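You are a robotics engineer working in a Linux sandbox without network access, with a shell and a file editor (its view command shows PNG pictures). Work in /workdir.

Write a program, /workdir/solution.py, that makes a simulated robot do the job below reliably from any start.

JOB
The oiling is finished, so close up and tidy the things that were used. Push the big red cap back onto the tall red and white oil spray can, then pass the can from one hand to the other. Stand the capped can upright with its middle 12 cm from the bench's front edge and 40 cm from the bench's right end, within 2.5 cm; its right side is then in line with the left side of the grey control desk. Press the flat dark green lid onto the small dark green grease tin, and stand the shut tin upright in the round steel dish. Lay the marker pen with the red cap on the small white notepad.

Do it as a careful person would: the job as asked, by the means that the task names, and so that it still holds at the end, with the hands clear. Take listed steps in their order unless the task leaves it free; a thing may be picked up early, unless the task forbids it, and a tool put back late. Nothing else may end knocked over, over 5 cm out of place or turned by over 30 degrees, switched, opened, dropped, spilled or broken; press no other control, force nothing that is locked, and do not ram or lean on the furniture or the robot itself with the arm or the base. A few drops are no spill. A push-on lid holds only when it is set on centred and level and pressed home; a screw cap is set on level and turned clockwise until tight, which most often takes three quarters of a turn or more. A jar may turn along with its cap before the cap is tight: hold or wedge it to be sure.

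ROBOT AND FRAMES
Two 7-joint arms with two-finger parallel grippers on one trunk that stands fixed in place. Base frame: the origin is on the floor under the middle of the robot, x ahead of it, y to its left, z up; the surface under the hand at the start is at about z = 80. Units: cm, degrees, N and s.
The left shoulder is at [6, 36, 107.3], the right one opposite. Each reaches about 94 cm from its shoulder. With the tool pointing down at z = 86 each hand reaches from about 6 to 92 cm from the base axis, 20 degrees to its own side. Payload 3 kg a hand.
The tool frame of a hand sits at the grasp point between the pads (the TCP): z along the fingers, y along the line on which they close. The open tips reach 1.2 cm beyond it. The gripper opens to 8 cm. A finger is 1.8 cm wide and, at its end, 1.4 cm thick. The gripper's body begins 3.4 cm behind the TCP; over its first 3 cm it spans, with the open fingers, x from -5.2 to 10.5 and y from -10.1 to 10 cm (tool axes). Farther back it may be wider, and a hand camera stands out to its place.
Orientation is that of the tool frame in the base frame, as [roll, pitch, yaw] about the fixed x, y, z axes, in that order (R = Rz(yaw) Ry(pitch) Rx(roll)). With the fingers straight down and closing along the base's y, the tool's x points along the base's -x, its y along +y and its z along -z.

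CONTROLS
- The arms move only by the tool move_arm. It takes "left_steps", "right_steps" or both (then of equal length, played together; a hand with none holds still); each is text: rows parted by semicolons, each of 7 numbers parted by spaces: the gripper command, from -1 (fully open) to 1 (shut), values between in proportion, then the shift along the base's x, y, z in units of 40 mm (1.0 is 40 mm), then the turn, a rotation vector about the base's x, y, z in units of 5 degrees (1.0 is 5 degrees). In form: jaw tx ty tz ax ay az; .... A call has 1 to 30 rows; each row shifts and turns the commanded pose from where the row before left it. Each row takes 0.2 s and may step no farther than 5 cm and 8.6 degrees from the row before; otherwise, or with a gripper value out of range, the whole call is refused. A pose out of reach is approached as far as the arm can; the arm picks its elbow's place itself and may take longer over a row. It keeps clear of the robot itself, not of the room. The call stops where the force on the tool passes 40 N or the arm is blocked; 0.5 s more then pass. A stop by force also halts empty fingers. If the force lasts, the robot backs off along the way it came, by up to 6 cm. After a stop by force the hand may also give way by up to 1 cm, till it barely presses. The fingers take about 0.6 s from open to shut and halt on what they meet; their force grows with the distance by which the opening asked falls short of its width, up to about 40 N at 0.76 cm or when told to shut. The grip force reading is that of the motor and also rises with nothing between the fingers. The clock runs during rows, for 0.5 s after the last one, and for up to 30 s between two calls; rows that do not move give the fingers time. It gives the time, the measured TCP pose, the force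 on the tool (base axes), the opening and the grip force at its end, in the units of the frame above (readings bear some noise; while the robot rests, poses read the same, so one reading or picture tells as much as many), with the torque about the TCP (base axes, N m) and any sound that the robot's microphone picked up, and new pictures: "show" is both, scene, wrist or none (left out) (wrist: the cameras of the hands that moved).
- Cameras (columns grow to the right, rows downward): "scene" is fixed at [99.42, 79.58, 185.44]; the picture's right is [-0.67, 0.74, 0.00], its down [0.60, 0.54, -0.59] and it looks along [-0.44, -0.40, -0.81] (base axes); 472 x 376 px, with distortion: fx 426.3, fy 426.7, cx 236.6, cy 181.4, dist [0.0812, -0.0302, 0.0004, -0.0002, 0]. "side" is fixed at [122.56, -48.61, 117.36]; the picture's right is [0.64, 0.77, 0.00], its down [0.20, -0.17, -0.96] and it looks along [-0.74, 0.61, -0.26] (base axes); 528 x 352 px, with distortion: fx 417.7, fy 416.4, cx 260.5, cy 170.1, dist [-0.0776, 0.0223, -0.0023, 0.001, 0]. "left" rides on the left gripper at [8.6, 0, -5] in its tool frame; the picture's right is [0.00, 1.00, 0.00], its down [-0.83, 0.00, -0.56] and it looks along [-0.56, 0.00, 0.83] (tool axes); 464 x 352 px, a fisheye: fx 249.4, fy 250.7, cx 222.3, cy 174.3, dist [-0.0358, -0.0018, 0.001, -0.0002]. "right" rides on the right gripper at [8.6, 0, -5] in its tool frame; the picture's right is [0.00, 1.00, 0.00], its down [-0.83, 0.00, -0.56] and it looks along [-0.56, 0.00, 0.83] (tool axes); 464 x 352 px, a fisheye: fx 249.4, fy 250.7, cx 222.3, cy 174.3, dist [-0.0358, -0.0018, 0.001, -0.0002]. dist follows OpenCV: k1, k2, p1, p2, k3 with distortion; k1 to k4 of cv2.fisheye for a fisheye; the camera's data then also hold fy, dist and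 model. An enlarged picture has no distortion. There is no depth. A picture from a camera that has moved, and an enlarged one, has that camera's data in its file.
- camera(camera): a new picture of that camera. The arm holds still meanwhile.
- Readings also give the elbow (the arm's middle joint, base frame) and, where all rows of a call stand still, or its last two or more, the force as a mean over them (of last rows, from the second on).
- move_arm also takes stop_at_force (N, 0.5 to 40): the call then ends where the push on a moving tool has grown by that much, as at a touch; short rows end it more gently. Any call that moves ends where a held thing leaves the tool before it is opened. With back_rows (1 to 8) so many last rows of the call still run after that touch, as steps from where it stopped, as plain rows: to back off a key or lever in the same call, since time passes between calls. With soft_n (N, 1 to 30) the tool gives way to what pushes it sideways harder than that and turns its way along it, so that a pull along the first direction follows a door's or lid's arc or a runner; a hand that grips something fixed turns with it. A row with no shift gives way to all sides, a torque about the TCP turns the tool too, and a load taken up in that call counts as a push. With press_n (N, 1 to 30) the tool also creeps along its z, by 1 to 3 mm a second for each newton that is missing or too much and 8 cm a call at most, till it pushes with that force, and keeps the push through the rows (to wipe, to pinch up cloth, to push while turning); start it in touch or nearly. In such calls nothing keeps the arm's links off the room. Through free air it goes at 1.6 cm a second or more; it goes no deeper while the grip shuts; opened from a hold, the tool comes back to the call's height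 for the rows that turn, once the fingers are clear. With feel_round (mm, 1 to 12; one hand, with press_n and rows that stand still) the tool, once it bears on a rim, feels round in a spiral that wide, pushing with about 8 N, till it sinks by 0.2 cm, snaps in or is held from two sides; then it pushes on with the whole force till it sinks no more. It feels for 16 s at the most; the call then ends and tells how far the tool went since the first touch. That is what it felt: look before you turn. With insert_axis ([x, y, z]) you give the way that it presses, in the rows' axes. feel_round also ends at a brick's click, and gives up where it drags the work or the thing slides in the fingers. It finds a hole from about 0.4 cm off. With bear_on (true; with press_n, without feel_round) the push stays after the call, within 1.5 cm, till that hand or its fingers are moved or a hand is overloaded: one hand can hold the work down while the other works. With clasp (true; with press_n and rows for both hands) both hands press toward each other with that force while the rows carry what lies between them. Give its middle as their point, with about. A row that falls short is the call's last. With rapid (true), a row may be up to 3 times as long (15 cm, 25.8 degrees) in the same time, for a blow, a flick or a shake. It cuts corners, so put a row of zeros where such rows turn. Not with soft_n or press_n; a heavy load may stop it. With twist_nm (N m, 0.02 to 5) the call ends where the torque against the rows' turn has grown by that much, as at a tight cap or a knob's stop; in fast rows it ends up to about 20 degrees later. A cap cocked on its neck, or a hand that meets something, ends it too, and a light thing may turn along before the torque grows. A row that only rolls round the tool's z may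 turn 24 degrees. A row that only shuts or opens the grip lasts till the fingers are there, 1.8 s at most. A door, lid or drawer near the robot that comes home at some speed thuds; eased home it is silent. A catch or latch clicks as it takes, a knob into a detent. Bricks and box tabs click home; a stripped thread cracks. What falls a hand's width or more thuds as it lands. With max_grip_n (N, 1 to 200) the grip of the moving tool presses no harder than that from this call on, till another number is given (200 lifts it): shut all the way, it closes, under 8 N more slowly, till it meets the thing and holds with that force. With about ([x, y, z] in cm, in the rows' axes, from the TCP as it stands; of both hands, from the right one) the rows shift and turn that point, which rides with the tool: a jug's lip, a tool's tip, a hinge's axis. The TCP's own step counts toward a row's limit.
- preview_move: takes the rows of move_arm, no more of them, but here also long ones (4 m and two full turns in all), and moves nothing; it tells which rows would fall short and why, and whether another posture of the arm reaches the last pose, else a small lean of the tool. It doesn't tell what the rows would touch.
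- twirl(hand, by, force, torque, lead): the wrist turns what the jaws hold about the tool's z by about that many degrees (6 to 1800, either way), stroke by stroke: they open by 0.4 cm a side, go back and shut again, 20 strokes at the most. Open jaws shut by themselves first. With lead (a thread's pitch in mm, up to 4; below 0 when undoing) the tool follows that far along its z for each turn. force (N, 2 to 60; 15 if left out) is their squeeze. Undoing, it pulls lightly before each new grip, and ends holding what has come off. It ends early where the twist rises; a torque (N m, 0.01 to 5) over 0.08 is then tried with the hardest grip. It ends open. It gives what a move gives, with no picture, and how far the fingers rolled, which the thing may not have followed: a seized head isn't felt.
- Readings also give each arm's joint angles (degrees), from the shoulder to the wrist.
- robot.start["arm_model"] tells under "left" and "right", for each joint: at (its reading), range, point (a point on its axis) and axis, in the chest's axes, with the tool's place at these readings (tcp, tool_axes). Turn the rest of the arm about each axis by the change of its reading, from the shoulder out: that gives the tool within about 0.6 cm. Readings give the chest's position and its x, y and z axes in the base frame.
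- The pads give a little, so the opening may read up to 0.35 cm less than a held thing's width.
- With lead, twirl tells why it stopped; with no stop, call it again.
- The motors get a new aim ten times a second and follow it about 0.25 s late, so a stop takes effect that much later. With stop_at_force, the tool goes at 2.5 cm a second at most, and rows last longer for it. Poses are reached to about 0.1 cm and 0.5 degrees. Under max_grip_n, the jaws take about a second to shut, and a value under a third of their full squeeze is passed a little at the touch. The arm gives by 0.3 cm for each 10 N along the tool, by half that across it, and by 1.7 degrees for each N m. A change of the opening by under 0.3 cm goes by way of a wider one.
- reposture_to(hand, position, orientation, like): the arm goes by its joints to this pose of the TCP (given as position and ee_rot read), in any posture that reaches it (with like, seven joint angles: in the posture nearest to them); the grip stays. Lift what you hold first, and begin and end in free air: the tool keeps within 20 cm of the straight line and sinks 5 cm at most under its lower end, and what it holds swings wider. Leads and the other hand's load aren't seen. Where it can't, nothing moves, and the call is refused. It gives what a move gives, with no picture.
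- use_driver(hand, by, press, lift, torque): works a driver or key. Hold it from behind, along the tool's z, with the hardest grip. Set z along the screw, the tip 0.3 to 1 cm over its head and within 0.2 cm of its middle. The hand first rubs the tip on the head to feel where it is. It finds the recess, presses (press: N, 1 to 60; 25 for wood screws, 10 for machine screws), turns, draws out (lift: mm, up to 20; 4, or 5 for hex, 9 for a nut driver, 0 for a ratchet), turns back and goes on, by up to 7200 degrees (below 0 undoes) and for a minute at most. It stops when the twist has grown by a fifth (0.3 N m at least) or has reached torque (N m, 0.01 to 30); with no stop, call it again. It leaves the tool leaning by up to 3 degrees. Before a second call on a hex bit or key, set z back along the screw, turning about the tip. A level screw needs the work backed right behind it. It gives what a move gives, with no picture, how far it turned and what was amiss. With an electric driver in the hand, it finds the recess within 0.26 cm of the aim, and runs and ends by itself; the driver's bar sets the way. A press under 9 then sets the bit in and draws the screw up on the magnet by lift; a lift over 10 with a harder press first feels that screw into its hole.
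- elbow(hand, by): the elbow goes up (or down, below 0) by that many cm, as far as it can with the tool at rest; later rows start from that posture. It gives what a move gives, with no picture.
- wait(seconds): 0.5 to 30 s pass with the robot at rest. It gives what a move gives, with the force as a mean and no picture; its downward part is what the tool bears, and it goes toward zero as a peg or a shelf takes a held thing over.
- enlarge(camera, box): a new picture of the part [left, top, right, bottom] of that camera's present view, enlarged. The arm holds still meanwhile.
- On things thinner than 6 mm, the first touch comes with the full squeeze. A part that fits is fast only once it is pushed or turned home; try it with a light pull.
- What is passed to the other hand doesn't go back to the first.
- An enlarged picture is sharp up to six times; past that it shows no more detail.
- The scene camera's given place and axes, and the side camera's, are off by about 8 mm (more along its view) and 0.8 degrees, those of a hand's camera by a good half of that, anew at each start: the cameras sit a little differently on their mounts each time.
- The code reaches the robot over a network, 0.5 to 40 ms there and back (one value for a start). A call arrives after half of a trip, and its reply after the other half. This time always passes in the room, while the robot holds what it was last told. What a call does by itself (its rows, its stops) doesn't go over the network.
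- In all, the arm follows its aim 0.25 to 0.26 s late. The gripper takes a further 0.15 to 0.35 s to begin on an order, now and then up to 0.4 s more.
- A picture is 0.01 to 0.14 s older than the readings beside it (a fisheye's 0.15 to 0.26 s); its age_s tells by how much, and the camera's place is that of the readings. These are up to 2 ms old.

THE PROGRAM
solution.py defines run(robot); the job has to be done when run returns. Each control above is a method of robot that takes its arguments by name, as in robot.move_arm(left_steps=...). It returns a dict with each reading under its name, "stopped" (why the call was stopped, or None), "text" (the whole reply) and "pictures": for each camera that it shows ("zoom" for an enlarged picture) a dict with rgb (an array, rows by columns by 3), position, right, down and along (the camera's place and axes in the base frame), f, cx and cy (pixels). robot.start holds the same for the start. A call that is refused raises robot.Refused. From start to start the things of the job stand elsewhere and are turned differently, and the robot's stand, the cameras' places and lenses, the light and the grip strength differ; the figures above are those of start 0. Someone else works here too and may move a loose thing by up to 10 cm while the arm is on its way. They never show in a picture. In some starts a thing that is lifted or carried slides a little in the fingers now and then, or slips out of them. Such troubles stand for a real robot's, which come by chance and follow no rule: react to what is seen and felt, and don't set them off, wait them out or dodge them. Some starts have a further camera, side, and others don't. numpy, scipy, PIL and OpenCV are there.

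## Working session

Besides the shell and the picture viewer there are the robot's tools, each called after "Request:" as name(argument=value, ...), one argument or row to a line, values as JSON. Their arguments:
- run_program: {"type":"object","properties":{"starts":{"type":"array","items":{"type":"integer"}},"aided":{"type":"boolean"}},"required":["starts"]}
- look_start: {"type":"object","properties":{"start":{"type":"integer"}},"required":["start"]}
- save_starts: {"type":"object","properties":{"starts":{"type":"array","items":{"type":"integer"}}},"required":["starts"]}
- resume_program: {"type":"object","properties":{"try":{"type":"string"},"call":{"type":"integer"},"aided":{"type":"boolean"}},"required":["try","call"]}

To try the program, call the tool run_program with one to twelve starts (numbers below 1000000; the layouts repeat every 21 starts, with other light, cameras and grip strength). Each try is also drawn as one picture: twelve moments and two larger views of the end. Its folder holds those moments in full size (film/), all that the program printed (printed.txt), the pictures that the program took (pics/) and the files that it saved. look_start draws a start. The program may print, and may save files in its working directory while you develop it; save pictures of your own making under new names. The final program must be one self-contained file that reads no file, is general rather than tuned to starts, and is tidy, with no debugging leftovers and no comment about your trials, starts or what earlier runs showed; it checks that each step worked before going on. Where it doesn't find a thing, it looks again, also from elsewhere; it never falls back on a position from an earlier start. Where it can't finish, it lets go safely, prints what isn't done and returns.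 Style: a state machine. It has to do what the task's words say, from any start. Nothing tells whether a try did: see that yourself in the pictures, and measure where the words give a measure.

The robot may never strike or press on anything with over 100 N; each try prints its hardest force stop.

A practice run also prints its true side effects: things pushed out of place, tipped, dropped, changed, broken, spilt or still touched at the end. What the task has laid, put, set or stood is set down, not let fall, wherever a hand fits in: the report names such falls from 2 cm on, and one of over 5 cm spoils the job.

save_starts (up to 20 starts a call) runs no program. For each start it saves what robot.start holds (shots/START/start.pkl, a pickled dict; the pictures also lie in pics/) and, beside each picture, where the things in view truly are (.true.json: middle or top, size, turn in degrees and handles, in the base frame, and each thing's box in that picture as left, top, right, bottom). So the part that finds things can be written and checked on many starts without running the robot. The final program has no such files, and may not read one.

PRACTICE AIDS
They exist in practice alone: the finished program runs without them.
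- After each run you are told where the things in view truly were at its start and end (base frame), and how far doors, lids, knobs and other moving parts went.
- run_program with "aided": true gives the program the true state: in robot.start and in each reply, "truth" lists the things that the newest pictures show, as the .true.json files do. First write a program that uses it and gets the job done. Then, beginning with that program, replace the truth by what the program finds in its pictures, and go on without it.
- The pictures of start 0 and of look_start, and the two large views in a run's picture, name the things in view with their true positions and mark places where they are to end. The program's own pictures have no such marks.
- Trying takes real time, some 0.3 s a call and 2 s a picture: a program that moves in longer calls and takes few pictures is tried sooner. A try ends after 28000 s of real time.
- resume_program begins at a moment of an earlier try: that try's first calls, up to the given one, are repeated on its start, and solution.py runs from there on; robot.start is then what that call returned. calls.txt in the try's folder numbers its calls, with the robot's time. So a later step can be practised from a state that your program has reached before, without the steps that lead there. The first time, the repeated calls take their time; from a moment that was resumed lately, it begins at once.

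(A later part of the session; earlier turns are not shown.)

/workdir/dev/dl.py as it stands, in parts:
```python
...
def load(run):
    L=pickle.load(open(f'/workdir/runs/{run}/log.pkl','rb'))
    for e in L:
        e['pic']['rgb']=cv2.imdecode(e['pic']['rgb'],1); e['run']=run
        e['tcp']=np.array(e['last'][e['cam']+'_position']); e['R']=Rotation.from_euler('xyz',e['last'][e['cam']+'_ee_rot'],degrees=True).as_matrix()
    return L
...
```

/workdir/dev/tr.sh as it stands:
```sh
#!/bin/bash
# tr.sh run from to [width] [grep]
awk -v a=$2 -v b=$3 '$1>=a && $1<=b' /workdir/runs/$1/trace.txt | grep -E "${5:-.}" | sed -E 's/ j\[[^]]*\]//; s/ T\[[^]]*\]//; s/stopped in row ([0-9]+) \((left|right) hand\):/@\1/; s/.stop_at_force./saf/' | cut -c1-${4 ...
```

Request:
run_program(
  starts=[3,7,8,23,2,29],
  aided=true,
)

```text
start 3: the program ran to its end; ended at 383 s after 217 calls; force stops 0; side effects: none; picture: runs/020_start3/film.png
truly, at the start (base frame, cm): penetrating oil can middle [67.3, 18.7, 88.1], turned -61.0 degrees; front of the bench top [58.2, 30.0, 80.0], turned -90.0 degrees; grease tin middle [70.8, 0.7, 82.5], turned -21.0 degrees; parts dish top [51.0, 18.0, 81.4], turned 102.0 degrees; marker pen middle [67.4, -22.6, 80.9], turned -101.0 degrees; pad of test records middle [50.7, -24.7, 80.4], turned 28.0 degrees; grease tin lid middle [67.0, -12.0, 80.5], turned -90.0 degrees; lid middle [65.0, 30.0, 82.3], turned -90.0 degrees; steel parts dish middle [51.0, 18.0, 82.1], turned 102.0 degrees; tray of finished cylinders middle [79.2, -25.5, 80.6], turned -90.0 degrees; end cap middle [81.5, -25.6, 82.9], turned -50.0 degrees; end cap middle [81.7, -20.6, 82.9], turned -90.0 degrees; end cap middle [81.7, -30.6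, 82.9], turned -10.0 degrees; finished cylinder middle [81.5, -25.6, 81.5], turned -50.0 degrees; finished cylinder middle [81.7, -20.6, 81.5], turned -90.0 degrees
truly, at the end (base frame, cm): penetrating oil can middle [55.8, -10.2, 88.1], turned -120.0 degrees; front of the bench top [58.2, 30.0, 80.0], turned -90.0 degrees; grease tin middle [50.6, 18.1, 83.9], turned -21.0 degrees; parts dish top [51.0, 18.0, 81.4], turned 102.0 degrees; marker pen middle [50.4, -24.6, 81.7], turned -151.0 degrees; pad of test records middle [50.7, -24.7, 80.4], turned 28.0 degrees; grease tin lid middle [50.6, 18.1, 86.2], turned 173.0 degrees; steel parts dish middle [51.0, 18.0, 82.1], turned 102.0 degrees; lid middle [55.8, -10.2, 95.3], turned -135.0 degrees
truly, parts that move: spring feeder slide slides from 0 (shut) to 66 (open) mm: 0 at the start, 0 to 0 on the way, 0 at the end; upper coils slides from 0 (shut) to 8 (open) mm: 0 at the start, 0 to 0 on the way, 0 at the end
make_room: the lid slipped out of the left hand
   at call 43
The job is done.

start 7: the program ran to its end; ended at 677 s after 295 calls; force stops 0; side effects: none; picture: runs/020_start7/film.png
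truly, at the start (base frame, cm): penetrating oil can middle [76.0, 20.3, 88.1], turned -167.0 degrees; front of the bench top [63.2, 35.0, 80.0], turned -90.0 degrees; grease tin middle [75.8, 3.9, 82.5], turned -118.0 degrees; parts dish top [59.1, 14.4, 81.4], turned 123.0 degrees; marker pen middle [73.5, -20.4, 80.9], turned 80.0 degrees; pad of test records middle [56.1, -20.3, 80.4], turned 30.0 degrees; lid middle [70.0, 35.0, 82.3], turned -90.0 degrees; steel parts dish middle [59.1, 14.4, 82.1], turned 123.0 degrees; grease tin lid middle [72.0, -7.0, 80.5], turned -90.0 degrees
truly, at the end (base frame, cm): penetrating oil can middle [76.0, 20.3, 88.1], turned -167.0 degrees; front of the bench top [63.2, 35.0, 80.0], turned -90.0 degrees; grease tin middle [75.8, 3.9, 82.5], turned -118.0 degrees; parts dish top [59.1, 14.4, 81.4], turned 123.0 degrees; marker pen middle [73.5, -20.4, 80.9], turned 80.0 degrees; pad of test records middle [56.1, -20.3, 80.4], turned 30.0 degrees; grease tin lid middle [72.0, -7.0, 80.5], turned -90.0 degrees; end cap middle [86.7, -15.7, 82.9], turned -90.0 degrees; steel parts dish middle [59.1, 14.4, 82.1], turned 123.0 degrees; finished cylinder middle [86.7, -15.7, 81.5], turned -90.0 degrees; end cap middle [86.5, -20.6, 82.9], turned -50.0 degrees; finished cylinder middle [86.5, -20.6, 81.5], turned -50.0 degrees; tray of finished cylinders middle [84.2, -20.5, 80.6], turned -90.0 degrees; end cap middle [86.7, -25.7, 82.9], turned -10.0 degrees; finished cylinder middle [86.7, -25.7, 81.5], turned -10.0 degrees
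truly, parts that move: spring feeder slide slides from 0 (shut) to 66 (open) mm: 0 at the start, 0 to 0 on the way, 0 at the end
make_room: the left arm fell short of its aim
   at call 28
make_room: the left arm fell short of its aim
   at call 47
make_room: the left arm fell short of its aim
   at call 69
make_room: the left arm fell short of its aim
   at call 90
make_room: the left arm fell short of its aim
   at call 114
make_room: the left arm fell short of its aim
   at call 134
make_room: the left arm fell short of its aim
   at call 155
make_room: the left arm fell short of its aim
   at call 175
make_room: the left arm fell short of its aim
   at call 194
make_room: the left arm fell short of its aim
   at call 213
make_room: the left arm fell short of its aim
   at call 232
make_room: the left arm fell short of its aim
   at call 253
make_room: the left arm fell short of its aim
   at call 274
make_room: the left arm fell short of its aim
   at call 293
Not done: push the cap onto the can; pass the can to the other hand; stand the can in its place; press the lid onto the tin; stand the tin in the dish; lay the pen on the notepad

start 8: the program ran to its end; ended at 518 s after 283 calls; force stops 0; side effects: none; picture: runs/020_start8/film.png
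truly, at the start (base frame, cm): penetrating oil can middle [70.3, 19.4, 88.1], turned -54.0 degrees; front of the bench top [58.2, 35.0, 80.0], turned -90.0 degrees; grease tin middle [68.8, 2.7, 82.5], turned -113.0 degrees; parts dish top [52.4, 14.9, 81.4], turned 108.0 degrees; marker pen middle [64.8, -19.0, 80.9], turned 155.0 degrees; pad of test records middle [49.4, -19.8, 80.4], turned -170.0 degrees; grease tin lid middle [67.0, -7.0, 80.5], turned -90.0 degrees; lid middle [65.0, 35.0, 82.3], turned -90.0 degrees; end cap middle [81.7, -15.6, 82.9], turned -90.0 degrees; end cap middle [81.5, -20.6, 82.9], turned -50.0 degrees; tray of finished cylinders middle [79.2, -20.5, 80.6], turned -90.0 degrees; finished cylinder middle [81.7, -15.6, 81.5], turned -90.0 degrees; end cap middle [81.7, -25.6, 82.9], turned -10.0 degrees; finished cylinder middle [81.5, -20.6, 81.5], turned -50.0 degrees; steel parts dish middle [52.4, 14.9, 82.1], turned 108.0 degrees; finished cylinder middle [81.7, -25.6, 81.5], turned -10.0 degrees
truly, at the end (base frame, cm): penetrating oil can middle [55.6, -4.6, 88.1], turned -123.0 degrees; front of the bench top [58.2, 35.0, 80.0], turned -90.0 degrees; grease tin middle [52.0, 15.0, 83.9], turned -113.0 degrees; parts dish top [52.4, 14.9, 81.4], turned 108.0 degrees; marker pen middle [49.1, -19.7, 81.7], turned -170.0 degrees; pad of test records middle [49.4, -19.8, 80.4], turned -170.0 degrees; grease tin lid middle [52.0, 15.0, 86.2], turned -135.0 degrees; steel parts dish middle [52.4, 14.9, 82.1], turned 108.0 degrees
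truly, parts that move: upper coils slides from 0 (shut) to 8 (open) mm: 0 at the start, 0 to 0 on the way, 0 at the end; spring feeder slide slides from 0 (shut) to 66 (open) mm: 0 at the start, 0 to 0 on the way, 0 at the end; cap pusher slides from 0 (shut) to 83 (open) mm: 0 at the start, 0 to 0 on the way, 0 at the end
shut_tin: the lid slipped out of the right hand
   at call 128
lay_pen: the pen slipped out of the right hand
   at call 222
The job is done.

start 23: the program ran to its end; ended at 379 s after 207 calls; force stops 0; side effects: none; picture: runs/020_start23/film.png
truly, at the start (base frame, cm): penetrating oil can middle [74.3, 24.3, 88.1], turned -111.0 degrees; front of the bench top [63.2, 40.0, 80.0], turned -90.0 degrees; grease tin middle [73.7, 5.7, 82.5], turned -139.0 degrees; parts dish top [60.8, 14.9, 81.4], turned -178.0 degrees; marker pen middle [73.0, -16.0, 80.9], turned -90.0 degrees; pad of test records middle [64.1, -16.6, 80.4], turned -111.0 degrees; lid middle [70.0, 40.0, 82.3], turned -90.0 degrees; steel parts dish middle [60.8, 14.9, 82.1], turned -178.0 degrees; grease tin lid middle [72.0, -2.0, 80.5], turned -90.0 degrees; spring feeder slide middle [97.0, 27.5, 82.6], slid to 0.0 (shut 0.0, open 6.6); red disc part middle [96.1, 44.5, 83.9], turned -90.0 degrees
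truly, at the end (base frame, cm): penetrating oil can middle [61.1, -0.1, 88.1], turned 160.0 degrees; front of the bench top [63.2, 40.0, 80.0], turned -90.0 degrees; grease tin middle [60.9, 14.9, 83.9], turned 176.0 degrees; parts dish top [60.8, 14.9, 81.4], turned -178.0 degrees; marker pen middle [64.0, -16.7, 81.7], turned -112.0 degrees; pad of test records middle [64.1, -16.6, 80.4], turned -111.0 degrees; grease tin lid middle [60.9, 14.9, 86.2], turned 134.0 degrees
truly, parts that move: spring feeder slide slides from 0 (shut) to 66 (open) mm: 0 at the start, 0 to 0 on the way, 0 at the end; cap pusher slides from 0 (shut) to 83 (open) mm: 0 at the start, 0 to 0 on the way, 0 at the end; upper coils slides from 0 (shut) to 8 (open) mm: 0 at the start, 0 to 0 on the way, 0 at the end
The job is done.

start 2: the program ran to its end; ended at 369 s after 202 calls; force stops 0; side effects: none; picture: runs/020_start2/film.png
truly, at the start (base frame, cm): penetrating oil can middle [74.3, 24.3, 88.1], turned -111.0 degrees; front of the bench top [63.2, 40.0, 80.0], turned -90.0 degrees; grease tin middle [73.7, 5.7, 82.5], turned -139.0 degrees; parts dish top [60.8, 14.9, 81.4], turned -178.0 degrees; marker pen middle [73.0, -16.0, 80.9], turned -90.0 degrees; pad of test records middle [64.1, -16.6, 80.4], turned -111.0 degrees; grease tin lid middle [72.0, -2.0, 80.5], turned -90.0 degrees; end cap middle [86.5, -15.6, 82.9], turned -50.0 degrees; end cap middle [86.7, -10.6, 82.9], turned -90.0 degrees; end cap middle [86.7, -20.6, 82.9], turned -10.0 degrees; tray of finished cylinders middle [84.2, -15.5, 80.6], turned -90.0 degrees; finished cylinder middle [86.5, -15.6, 81.5], turned -50.0 degrees; finished cylinder middle [86.7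, -10.6, 81.5], turned -90.0 degrees; finished cylinder middle [86.7, -20.6, 81.5], turned -10.0 degrees; lid middle [70.0, 40.0, 82.3], turned -90.0 degrees; reject tray middle [84.2, -32.0, 80.6], turned -90.0 degrees
truly, at the end (base frame, cm): penetrating oil can middle [61.1, 0.0, 88.1], turned 159.0 degrees; front of the bench top [63.2, 40.0, 80.0], turned -90.0 degrees; grease tin middle [60.9, 15.0, 83.9], turned 161.0 degrees; parts dish top [60.8, 14.9, 81.4], turned -178.0 degrees; marker pen middle [64.0, -16.4, 81.7], turned -111.0 degrees; pad of test records middle [64.1, -16.6, 80.4], turned -111.0 degrees; grease tin lid middle [60.9, 15.0, 86.2], turned 136.0 degrees
truly, parts that move: spring feeder slide slides from 0 (shut) to 66 (open) mm: 0 at the start, 0 to 0 on the way, 0 at the end; cap pusher slides from 0 (shut) to 83 (open) mm: 0 at the start, 0 to 0 on the way, 0 at the end; upper coils slides from 0 (shut) to 8 (open) mm: 0 at the start, 0 to 0 on the way, 0 at the end
The job is done.

start 29: the program ran to its end; ended at 388 s after 210 calls; force stops 0; side effects: none; picture: runs/020_start29/film.png
truly, at the start (base frame, cm): penetrating oil can middle [70.3, 19.4, 88.1], turned -54.0 degrees; front of the bench top [58.2, 35.0, 80.0], turned -90.0 degrees; grease tin middle [68.8, 2.7, 82.5], turned -113.0 degrees; parts dish top [52.4, 14.9, 81.4], turned 108.0 degrees; marker pen middle [64.8, -19.0, 80.9], turned 155.0 degrees; pad of test records middle [49.4, -19.8, 80.4], turned -170.0 degrees; lid middle [65.0, 35.0, 82.3], turned -90.0 degrees; steel parts dish middle [52.4, 14.9, 82.1], turned 108.0 degrees; grease tin lid middle [67.0, -7.0, 80.5], turned -90.0 degrees
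truly, at the end (base frame, cm): penetrating oil can middle [55.2, -4.8, 88.1], turned -122.0 degrees; front of the bench top [58.2, 35.0, 80.0], turned -90.0 degrees; grease tin middle [52.1, 14.9, 83.9], turned -111.0 degrees; parts dish top [52.4, 14.9, 81.4], turned 108.0 degrees; marker pen middle [49.2, -19.7, 81.7], turned -169.0 degrees; pad of test records middle [49.4, -19.8, 80.4], turned -170.0 degrees; grease tin lid middle [52.1, 14.9, 86.2], turned -133.0 degrees; steel parts dish middle [52.4, 14.9, 82.1], turned 108.0 degrees
truly, parts that move: spring feeder slide slides from 0 (shut) to 66 (open) mm: 0 at the start, 0 to 0 on the way, 0 at the end; upper coils slides from 0 (shut) to 8 (open) mm: 0 at the start, 0 to 0 on the way, 0 at the end
The job is done.
```

```bash
cd /workdir && awk '$1>=22 && $1<=30' runs/020_start7/trace.txt | sed -E 's/ T\[[^]]*\]//; s/ F\[[^]]*\]//' | cut -c1-420; python3 - <<'EOF'
import pickle
s=pickle.load(open('/workdir/shots/7/start.pkl','rb'))
print(s['arm_model']['left']['range'], s['chest position'])
EOF
dev/tr.sh 020_start29 0 999 200 "seen.*can|bench err|stand_can/lower/feel|pass_can/close"
```

```text
22 pic left survey/look_round
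23 t39.0 survey/look_round/travel/move l n7  -> [66.76, 37.24, 113.42] [-179.9, -26.2, -180.0] w8.03 j[-2, 30, 2, 64, -1, 112, 0]  
24 t39.7 survey/look_round l n1  -> [66.77, 37.23, 113.43] [179.9, -26.2, -179.8] w8.03 j[-2, 30, 2, 64, -1, 112, 0]  
25 pic left survey/look_round
25   seen dish [ 0.11 -0.29], pad [ 0.24 -0.03], cap [ 0.22 -0.18], can [ 0.2  -0.17], tin [ 0.05 -0.06], pen [ 0.04 -0.06], lid [ 0.11 -0.1 ] missing []
26 t60.4 make_room/pick/travel/move l n20  -> [71.4, -1.63, 113.42] [-180.0, -10.2, 60.4] w6.92 j[28, 52, 15, 30, -22, 99, -86]  {'left hand out of reach, approached as far as the arm can': 'row 18 (row 18: the arm is stretched; short by 0.8 cm and 2.0 degrees)'}
27 t61.1 make_room/pick/travel/move l n3  -> [71.35, -2.02, 113.38] [180.0, -10.2, 59.5] w6.92 j[29, 54, 14, 26, -22, 101, -87]  {'left hand out of reach, approached as far as the arm can': 'row 1 (row 1: the arm is stretched; short by 1.5 cm and 4.0 degrees)'}
28 t62.2 make_room/pick/travel/move l n3  -> [71.32, -2.12, 113.32] [180.0, -9.9, 58.8] w6.92 j[30, 52, 10, 30, -18, 99, -88]  {'left hand out of reach, approached as far as the arm can': 'row 1 (row 1: the arm is stretched; short by 1.6 cm and 4.0 degrees)'}
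29 t62.9 draw_back/draw_back/halt l n1  -> [71.32, -2.13, 113.34] [180.0, -9.9, 58.8] w6.92 j[30, 52, 10, 30, -18, 99, -88]  
30 t63.6 draw_back/draw_back/halt r n1  -> [42.0, -46.14, 110.0] [-180.0, -0.3, -179.8] w8.01 j[5, -34, -18, 145, -11, 68, -6]  
[[-164.0, 164.0], [-99.0, 99.0], [-164.0, 164.0], [6.0, 174.0], [-164.0, 164.0], [-33.0, 179.0], [-209.0, 119.0]] [-0.01, -0.0, 107.29]
27   seen dish [0.33 0.14], pad [-0.17 -0.15], cap [0.44 0.07], can [0.22 0.07], tin [0.35 0.06], pen [0.26 0.08], lid [0.35 0.13] missing []
66   seen can [0.17 0.05] missing []
93   seen can [ 0.25 -0.03] missing []
97   seen can [0.08 0.04] missing []
109 t210.5 pass_can/close/set_opening r n1  -> [55.11, -5.61, 91.76] [132.5, -89.7, 127.7] w6.53 F[-2.5, 0.48, -0.07]  
114 t222.3 stand_can/lower/feel r n21 {saf: 3.0} -> [55.18, -5.56, 87.7] [120.2, -89.6, 139.9] w6.53 F[1.0, 0.3, -0.3] @20 touch 
208   seen dish [0.35 0.16], pad [-0.19 -0.12], can [0.27 0.07], tin [0.33 0.24], pen [-0.   -0.23] missing []
999 bench err [-0.05 -0.2   1.02]
```

```bash
cd /workdir && ls && ls dev src && cat build.sh && wc -l src/*.py && cat src/a_head.py src/b_world.py src/c_arm.py
```

```text
build.sh
dev
pics
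runs
shots
solution.py
src
start0
dev:
R.pkl
a.png
b.png
ba.py
base.py
cstat.py
dl.py
evalfind.py
exp1.py
fingfit.py
hook.py
hook_aided.py
kin.py
layouts.pkl
layouts.py
lg.py
m2.py
mont.py
offl.py
old
rp.py
sub.py
t1.py
t2.py
t3.py
tab.py
tr.sh
vl.py

src:
a_head.py
b_world.py
c_arm.py
d_plan.py
e_view.py
f_find.py
g_place.py
h_job.py
#!/bin/bash
cd /workdir; cat src/*.py $1 > solution.py; python3 -c "import ast;ast.parse(open('solution.py').read())"
   54 src/a_head.py
  128 src/b_world.py
  221 src/c_arm.py
  186 src/d_plan.py
  141 src/e_view.py
  220 src/f_find.py
  220 src/g_place.py
  306 src/h_job.py
 1476 total
"""Caps the oil can, passes it on and stands it; shuts the grease tin and
stands it in the dish; lays the marker pen on the notepad.

Lengths are in cm, angles in degrees, forces in N.  A pose of a hand is
[x, y, z, yaw, pitch]: at yaw 0 and pitch 0 the fingers point down and close
along the base's y; pitch turns the hand about the closing line, which thus
always stays level.
"""
import math
from dataclasses import dataclass, replace

import cv2
import numpy as np
from scipy.spatial.transform import Rotation

BENCH = 80.0                    # height of the bench top
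CAN_PLACE = (12.0, 40.0)        # from the bench's front edge and right end
WORK_DEPTH = 28.0               # the equipment begins this far from the front edge
WORK_LENGTH = 105.0
UP = np.array([0.0, 0.0, 1.0])
CAMERA_PLACE = np.array([8.6, 0.0, -5.03])      # in the tool frame
CAMERA_LOOK = np.array([-0.562, 0.0, 0.827])


class Setback(Exception):
    """A step did not work; the job goes on from a new look at the bench."""


def heading(yaw):
    """The level unit vector of that yaw."""
    return np.array([math.cos(math.radians(yaw)), math.sin(math.radians(yaw)), 0.0])


def wrapped(angle, period=360.0):
    return (angle + period / 2) % period - period / 2


def unit(v):
    return v / (np.linalg.norm(v, axis=-1, keepdims=True) + 1e-12)


def tool_axes(poses):
    turn = Rotation.from_euler("yz", np.asarray(poses)[..., [4, 3]], degrees=True)
    return turn.as_matrix() @ np.diag([-1.0, 1.0, -1.0])


def raised(pose, by):
    return pose + [0.0, 0.0, by, 0.0, 0.0]


def at_height(pose, z):
    return raised(pose, z - pose[2])


# --------------------------------------------------------------- the things

@dataclass(frozen=True)
class Solid:
    """An upright prism whose plan is a rectangle with a rounded border; with a wall, it is hollow."""
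    x: float
    y: float
    yaw: float
    half_length: float
    half_width: float
    border: float
    top: float
    wall: float = 0.0

    def distance(self, points):
        c, s, _ = heading(self.yaw)
        dx, dy = points[..., 0] - self.x, points[..., 1] - self.y
        u = np.abs(c * dx + s * dy) - self.half_length
        v = np.abs(c * dy - s * dx) - self.half_width
        aside = outside(u, v) - self.border
        if self.wall:
            aside = np.maximum(aside, -aside - self.wall)
        return outside(aside, points[..., 2] - self.top)


def outside(a, b):
    """Signed distance from the quadrant a < 0, b < 0."""
    return np.hypot(np.maximum(a, 0), np.maximum(b, 0)) + np.minimum(np.maximum(a, b), 0)


@dataclass(frozen=True)
class Kind:
    radius: float
    length: float               # along its axis
    grip: float = 0.0           # height of the TCP over the bench when it is picked up


KINDS = {
    "can": Kind(3.3, 16.2), "capped can": Kind(3.3, 17.6, 15.2), "cap": Kind(3.3, 4.55, 2.1),
    "tin": Kind(2.25, 5.0, 2.6), "shut tin": Kind(2.35, 5.25, 4.8), "lid": Kind(2.35, 0.9, 1.38),
    "pen": Kind(0.9, 13.5, 1.55), "dish": Kind(7.5, 4.2), "pad": Kind(3.8, 12.7),
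}
PAD_THICKNESS = 0.8
DISH_FLOOR = 1.4
DISH_WALL = 2.0


@dataclass(frozen=True)
class Thing:
    """Where a thing is: its middle, what it rests on, and how it is turned."""
    kind: str
    x: float
    y: float
    yaw: float = 0.0
    lying: bool = False
    floor: float = BENCH

    @property
    def size(self):
        return KINDS[self.kind]

    @property
    def xy(self):
        return np.array([self.x, self.y])

    @property
    def height(self):
        if self.kind == "pad":
            return PAD_THICKNESS
        return 2 * self.size.radius if self.lying else self.size.length

    def at(self, xy, **changes):
        return replace(self, x=float(xy[0]), y=float(xy[1]), **changes)

    def gap(self, xy):
        return float(np.linalg.norm(self.xy - np.asarray(xy)[:2]))

    def turn_from(self, other):
        """By how much it lies turned against the other, whichever way round."""
        return wrapped(self.yaw - other.yaw, 180) if self.lying else 0.0

    def solid(self):
        top, radius = self.floor + self.height, self.size.radius
        if self.lying:
            return Solid(self.x, self.y, self.yaw, self.size.length / 2, radius, 0.0, top)
        return Solid(self.x, self.y, 0.0, 0.0, 0.0, radius, top, DISH_WALL * (self.kind == "dish"))

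    def footprint(self, margin=0.0):
        """Points round its foot."""
        solid = self.solid()
        along, across = heading(solid.yaw), heading(solid.yaw + 90)
        turn = np.linspace(0, 2 * np.pi, 24, endpoint=False)[:, None]
        c, s = np.cos(turn), np.sin(turn)
        u = np.clip(1.42 * c, -1, 1) * solid.half_length + c * (solid.border + margin)
        v = np.clip(1.42 * s, -1, 1) * solid.half_width + s * (solid.border + margin)
        return np.array([self.x, self.y, self.floor]) + u * along + v * across

    def hull(self, margin):
        foot = self.footprint(margin)
        return np.vstack([foot - margin * UP, foot + (self.height + margin) * UP])


@dataclass(frozen=True)
class Bench:
    """The front right corner of the bench, and the way that leads inward from its front edge."""
    x: float
    y: float
    yaw: float

    def to_base(self, depth, length):
        return (np.array([self.x, self.y]) + np.multiply.outer(depth, heading(self.yaw)[:2])
                + np.multiply.outer(length, heading(self.yaw + 90)[:2]))

    def to_bench(self, xy):
        offset = np.asarray(xy)[..., :2] - [self.x, self.y]
        return offset @ heading(self.yaw)[:2], offset @ heading(self.yaw + 90)[:2]

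    def block(self, depths, lengths, height):
        x, y = self.to_base(np.mean(depths), np.mean(lengths))
        return Solid(x, y, self.yaw, np.ptp(depths) / 2, np.ptp(lengths) / 2, 0.0, BENCH + height)

    def equipment(self):
        """Bounds of the trays, terminals, cables and machines behind the work area."""
        return [self.block((29.5, 80), (-5, 45), 3.3), self.block((31, 80), (45, 160), 5.2),
                self.block((33, 80), (66, 86), 8.5), self.block((37, 80), (34, 160), 8.0),
                self.block((42, 80), (-5, 160), 34.0)]


# ----------------------------------------------------------------- the arms

def box_points(xs, ys, zs, step=2.2):
    """Points on the faces of a box, as balls [x, y, z, radius] of no size."""
    ticks = [np.linspace(a, b, math.ceil((b - a) / step) + 1) for a, b in (xs, ys, zs)]
    grid = np.stack(np.meshgrid(*ticks), -1).reshape(-1, 3)
    on_face = ((grid == grid.min(0)) | (grid == grid.max(0))).any(1)
    return np.pad(grid[on_face], ((0, 0), (0, 1)))


HAND_BALLS = np.vstack([
    box_points((-3.2, 3.2), (-10.1, 10.1), (-9.0, -3.4), 2.9),
    box_points((-5.2, -4.2), (-4.0, 4.0), (-9.0, -3.6), 2.9),
    box_points((5.0, 10.5), (-2.5, 2.5), (-8.0, -3.6), 2.9),
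    [[0, 0, -back, 5.0] for back in (12, 16, 20, 23)],
    [[-4.6, side, -13, 2.6] for side in (-4.6, 4.6)],
])


def finger_balls(opening):
    return np.array([[0, side * (opening / 2 + out), z, radius] for side in (-1, 1)
                     for out, z, radius in ((0.7, 0.5, 0.8), (1.0, -1.0, 1.0), (1.5, -2.6, 1.2))])


class Linkage:
    """The kinematics of an arm, for many postures at once."""

    def __init__(self, start, side):
        model, chest = start["arm_model"][side], np.array(start["chest position"])
        frame = np.array(start["chest axes"])
        self.angles = np.radians(model["at"])
        self.limits = np.radians(model["range"])
        self.points = np.array(model["point"]) @ frame + chest
        self.axes = unit(np.array(model["axis"]) @ frame)
        self.tcp = np.array(model["tcp"]) @ frame + chest
        self.tool = (np.array(model["tool_axes"]) @ frame).T

    def forward(self, joints):
        turn, shift = np.tile(np.eye(3), (len(joints), 1, 1)), np.zeros((len(joints), 3))
        points, axes = [], []
        for point, axis, angle in zip(self.points, self.axes, (joints - self.angles).T):
            points.append(turn @ point + shift)
            axes.append(turn @ axis)
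            turn = turn @ Rotation.from_rotvec(angle[:, None] * axis).as_matrix()
            shift = points[-1] - turn @ point
        return turn @ self.tcp + shift, turn @ self.tool, np.stack(points, 1), np.stack(axes, 1)

    def follow(self, joints, poses, rounds):
        """Joint angles that come nearer to the poses, and by how many cm they still miss."""
        wanted = tool_axes(poses)
        for left in range(rounds, -1, -1):
            tcp, tool, points, axes = self.forward(joints)
            twist = Rotation.from_matrix(wanted @ tool.transpose(0, 2, 1)).as_rotvec()
            error = np.hstack([(poses[:, :3] - tcp) / 30, twist])
            if not left:
                return joints, 30 * np.linalg.norm(error, axis=1)
            effect = np.concatenate([np.cross(axes, tcp[:, None] - points) / 30, axes], 2)
            damped = effect.transpose(0, 2, 1) @ effect + 1e-3 * np.eye(6)
            step = (effect @ np.linalg.solve(damped, error[..., None]))[..., 0]
            step /= np.maximum(1, np.abs(step).max(1, keepdims=True) / 0.6)
            joints = np.clip(joints + step, *self.limits.T)

    def slack(self, joints):
        """Degrees left to the nearest joint stop, or to a stretched elbow."""
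        to_stop = np.minimum(joints - self.limits[:, 0], self.limits[:, 1] - joints).min(1)
        return np.minimum(np.degrees(to_stop), np.degrees(joints[:, 3]) - 36)

    def forearm_balls(self, joints):
        _, _, points, axes = self.forward(joints)
        elbow, wrist, hinge = points[:, 3], points[:, 5], axes[:, 5]
        back = unit(elbow - wrist)
        centres = [wrist, wrist + 7 * hinge, wrist - 2.5 * hinge, wrist + 7 * hinge + 8 * back,
                   wrist + 4 * hinge + 16 * back, wrist + 24 * back]
        return np.stack(centres, 1), np.array([5.8, 5.8, 5.3, 4.5, 5.0, 6.0])


class Arm:
    """One arm: where it is, what it would clear, and how it moves."""

    def __init__(self, robot, side):
        self.robot, self.side = robot, side
        self.outward = 1.0 if side == "left" else -1.0
        self.linkage = Linkage(robot.start, side)
        self.yaws = -self.outward * np.arange(-90.0, 226.0, 15.0)
        self.home = np.array([42.0, self.outward * 46, BENCH + 30, 0.0, 0.0])
        self.camera_shift = np.zeros(3)
        self.opening = 8.0
        self.load = None
        self.snapped = False
        self.pose = np.zeros(5)
        self.read(robot.start)
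        self.aim = self.position, self.axes

    def read(self, reply):
        self.position = np.array(reply[self.side + "_position"], float)
        self.axes = Rotation.from_euler("xyz", reply[self.side + "_ee_rot"], degrees=True).as_matrix()
        self.joints = np.radians(reply[self.side + "_joint angles"])
        self.width = reply[self.side + "_gripper_width"]
        self.force = np.array(reply.get(self.side + "_mean force", reply[self.side + "_wrist_force"]))
        self.snapped |= "snap" in str(reply.get("heard"))
        yaw = math.degrees(math.atan2(-self.axes[0, 1], self.axes[1, 1]))
        pitch = math.degrees(math.atan2(self.axes[2, 0], -self.axes[2, 2]))
        self.pose = np.r_[self.position, self.pose[3] + wrapped(yaw - self.pose[3]), pitch]
        return reply

    def survey(self, poses, solids, opening=8.0, load=None):
        """For poses of any shape: the room round the arm, and its joints' slack.  A load needs half the room."""
        flat = poses.reshape(-1, 5)
        joints = np.tile(self.joints, (len(flat), 1))
        for part in (0.2, 0.4, 0.6, 0.8):
            joints, _ = self.linkage.follow(joints, self.pose + part * (flat - self.pose), 1)
        joints, miss = self.linkage.follow(joints, flat, 5)
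        slack = np.where(miss < 0.3, self.linkage.slack(joints), -20 - miss)

        def in_base(points):
            return flat[:, None, :3] + points @ tool_axes(flat).transpose(0, 2, 1)

        balls = np.vstack([HAND_BALLS, finger_balls(opening)])
        forearm, forearm_radii = self.linkage.forearm_balls(joints)
        centres, radii = np.hstack([forearm, in_base(balls[:, :3])]), np.r_[forearm_radii, balls[:, 3]]
        body = len(forearm_radii) + len(HAND_BALLS)
        rooms = [(centres[:, :body, 2] - radii[:body]).min(1) - BENCH]
        rooms += [(solid.distance(centres) - radii).min(1) for solid in solids]
        if load:
            foot = in_base(load.foot())
            rooms += [2 * solid.distance(foot).min(1) for solid in solids]
        return np.min(rooms, 0).reshape(poses.shape[:-1]), slack.reshape(poses.shape[:-1])

    def play(self, steps, **options):
        """Plays rows [shift in cm, turn in degrees] from the last aim; returns the last reply."""
        jaw = 1 - self.opening / 4
        rows = [" ".join(f"{v:.5f}" for v in (jaw, *step[:3] / 4, *step[3:] / 5)) for step in steps]
        for first in range(0, len(rows), 30):
            text = "; ".join(rows[first:first + 30])
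            reply = self.read(self.robot.move_arm(**{self.side + "_steps": text}, **options))
            if reply["stopped"]:
                break
        position, axes = self.aim
        for step in steps:
            position, axes = position + step[:3], Rotation.from_rotvec(step[3:], degrees=True).as_matrix() @ axes
        self.aim = (self.position, self.axes) if reply["stopped"] or "press_n" in options else (position, axes)
        if self.load and self.width < self.load.width - 1.0:
            lost, self.load = self.load, None
            raise Setback(f"the {lost.name} slipped out of the {self.side} hand")
        return reply

    def rest(self, rows, **options):
        return self.play(np.zeros((rows, 6)), **options)

    def halt(self):
        self.rest(1)
        self.aim = self.position, self.axes

    def steps(self, poses, pace):
        """Rows that lead straight from pose to pose, with a halt at each corner."""
        steps, before, axes = [], np.r_[self.aim[0], self.pose[3:]], self.aim[1]
        for pose in poses:
            change = pose - before
            if steps and np.abs(change).max() < 0.05:
                continue
            count = math.ceil(max(np.linalg.norm(change[:3]) / pace, np.linalg.norm(change[3:]) / 7.0, 1))
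            for after in tool_axes(np.linspace(before, pose, count + 1)[1:]):
                steps.append(np.r_[change[:3] / count, Rotation.from_matrix(after @ axes.T).as_rotvec(degrees=True)])
                axes = after
            steps.append(np.zeros(6))
            before = pose
        return np.array(steps[:-1])

    def error(self, pose):
        turn = Rotation.from_matrix(tool_axes(pose) @ self.axes.T).as_rotvec(degrees=True)
        return np.r_[pose[:3] - self.position, turn]

    def move(self, *poses, pace=4.0):
        """Goes through the poses in free air."""
        for _ in range(3):
            steps = self.steps(poses, min(pace, 2.0) if self.load else pace)
            self.pose = np.r_[self.pose[:3], poses[-1][3], self.pose[4]]
            stopped = self.play(steps)["stopped"]
            if stopped:
                raise Setback(f"the {self.side} arm was stopped: {stopped}")
            error, poses = self.error(poses[-1]), poses[-1:]
            if np.linalg.norm(error[:3]) < 0.4 and np.linalg.norm(error[3:]) < 1.5:
                return
            self.aim = self.position, self.axes
        if np.linalg.norm(error[:3]) > 3:
            raise Setback(f"the {self.side} arm fell short of its aim")

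    def settle(self, pose, within):
        """Takes out the little by which the arm stays off its aim."""
        for _ in range(4):
            error = self.error(pose)
            if np.linalg.norm(error[:3]) < within and np.linalg.norm(error[3:]) < 0.7:
                break
            self.play([0.7 * error])

    def feel(self, shift, force, pace=0.5):
        """Shifts slowly; tells whether it met something on the way."""
        count = max(1, math.ceil(np.linalg.norm(shift) / pace))
        return bool(self.play(np.tile(np.r_[shift / count, 0, 0, 0], (count, 1)), stop_at_force=force)["stopped"])

    def descend(self, pose):
        """Goes down to the pose, on guard against anything that has been put in the way."""
        self.move(at_height(pose, self.position[2]))
        if self.feel((pose[2] - self.position[2]) * UP, 5.0):
            raise Setback(f"the {self.side} hand met something on its way down")

    def creep(self, pose, pace, force):
        """Sinks to the pose in short steps, steering onto the plumb line through it, till it meets that force."""
        self.rest(2)
        idle = self.force[2]
        for _ in range(math.ceil((self.position[2] - pose[2]) / pace) + 3):
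            error = self.error(pose)
            if self.force[2] > idle + force or error[2] > -0.1:
                break
            self.play([np.r_[0.8 * error[:2], -pace, 0, 0, 0]])

    def set_opening(self, opening):
        self.opening = opening
        self.rest(1)
```

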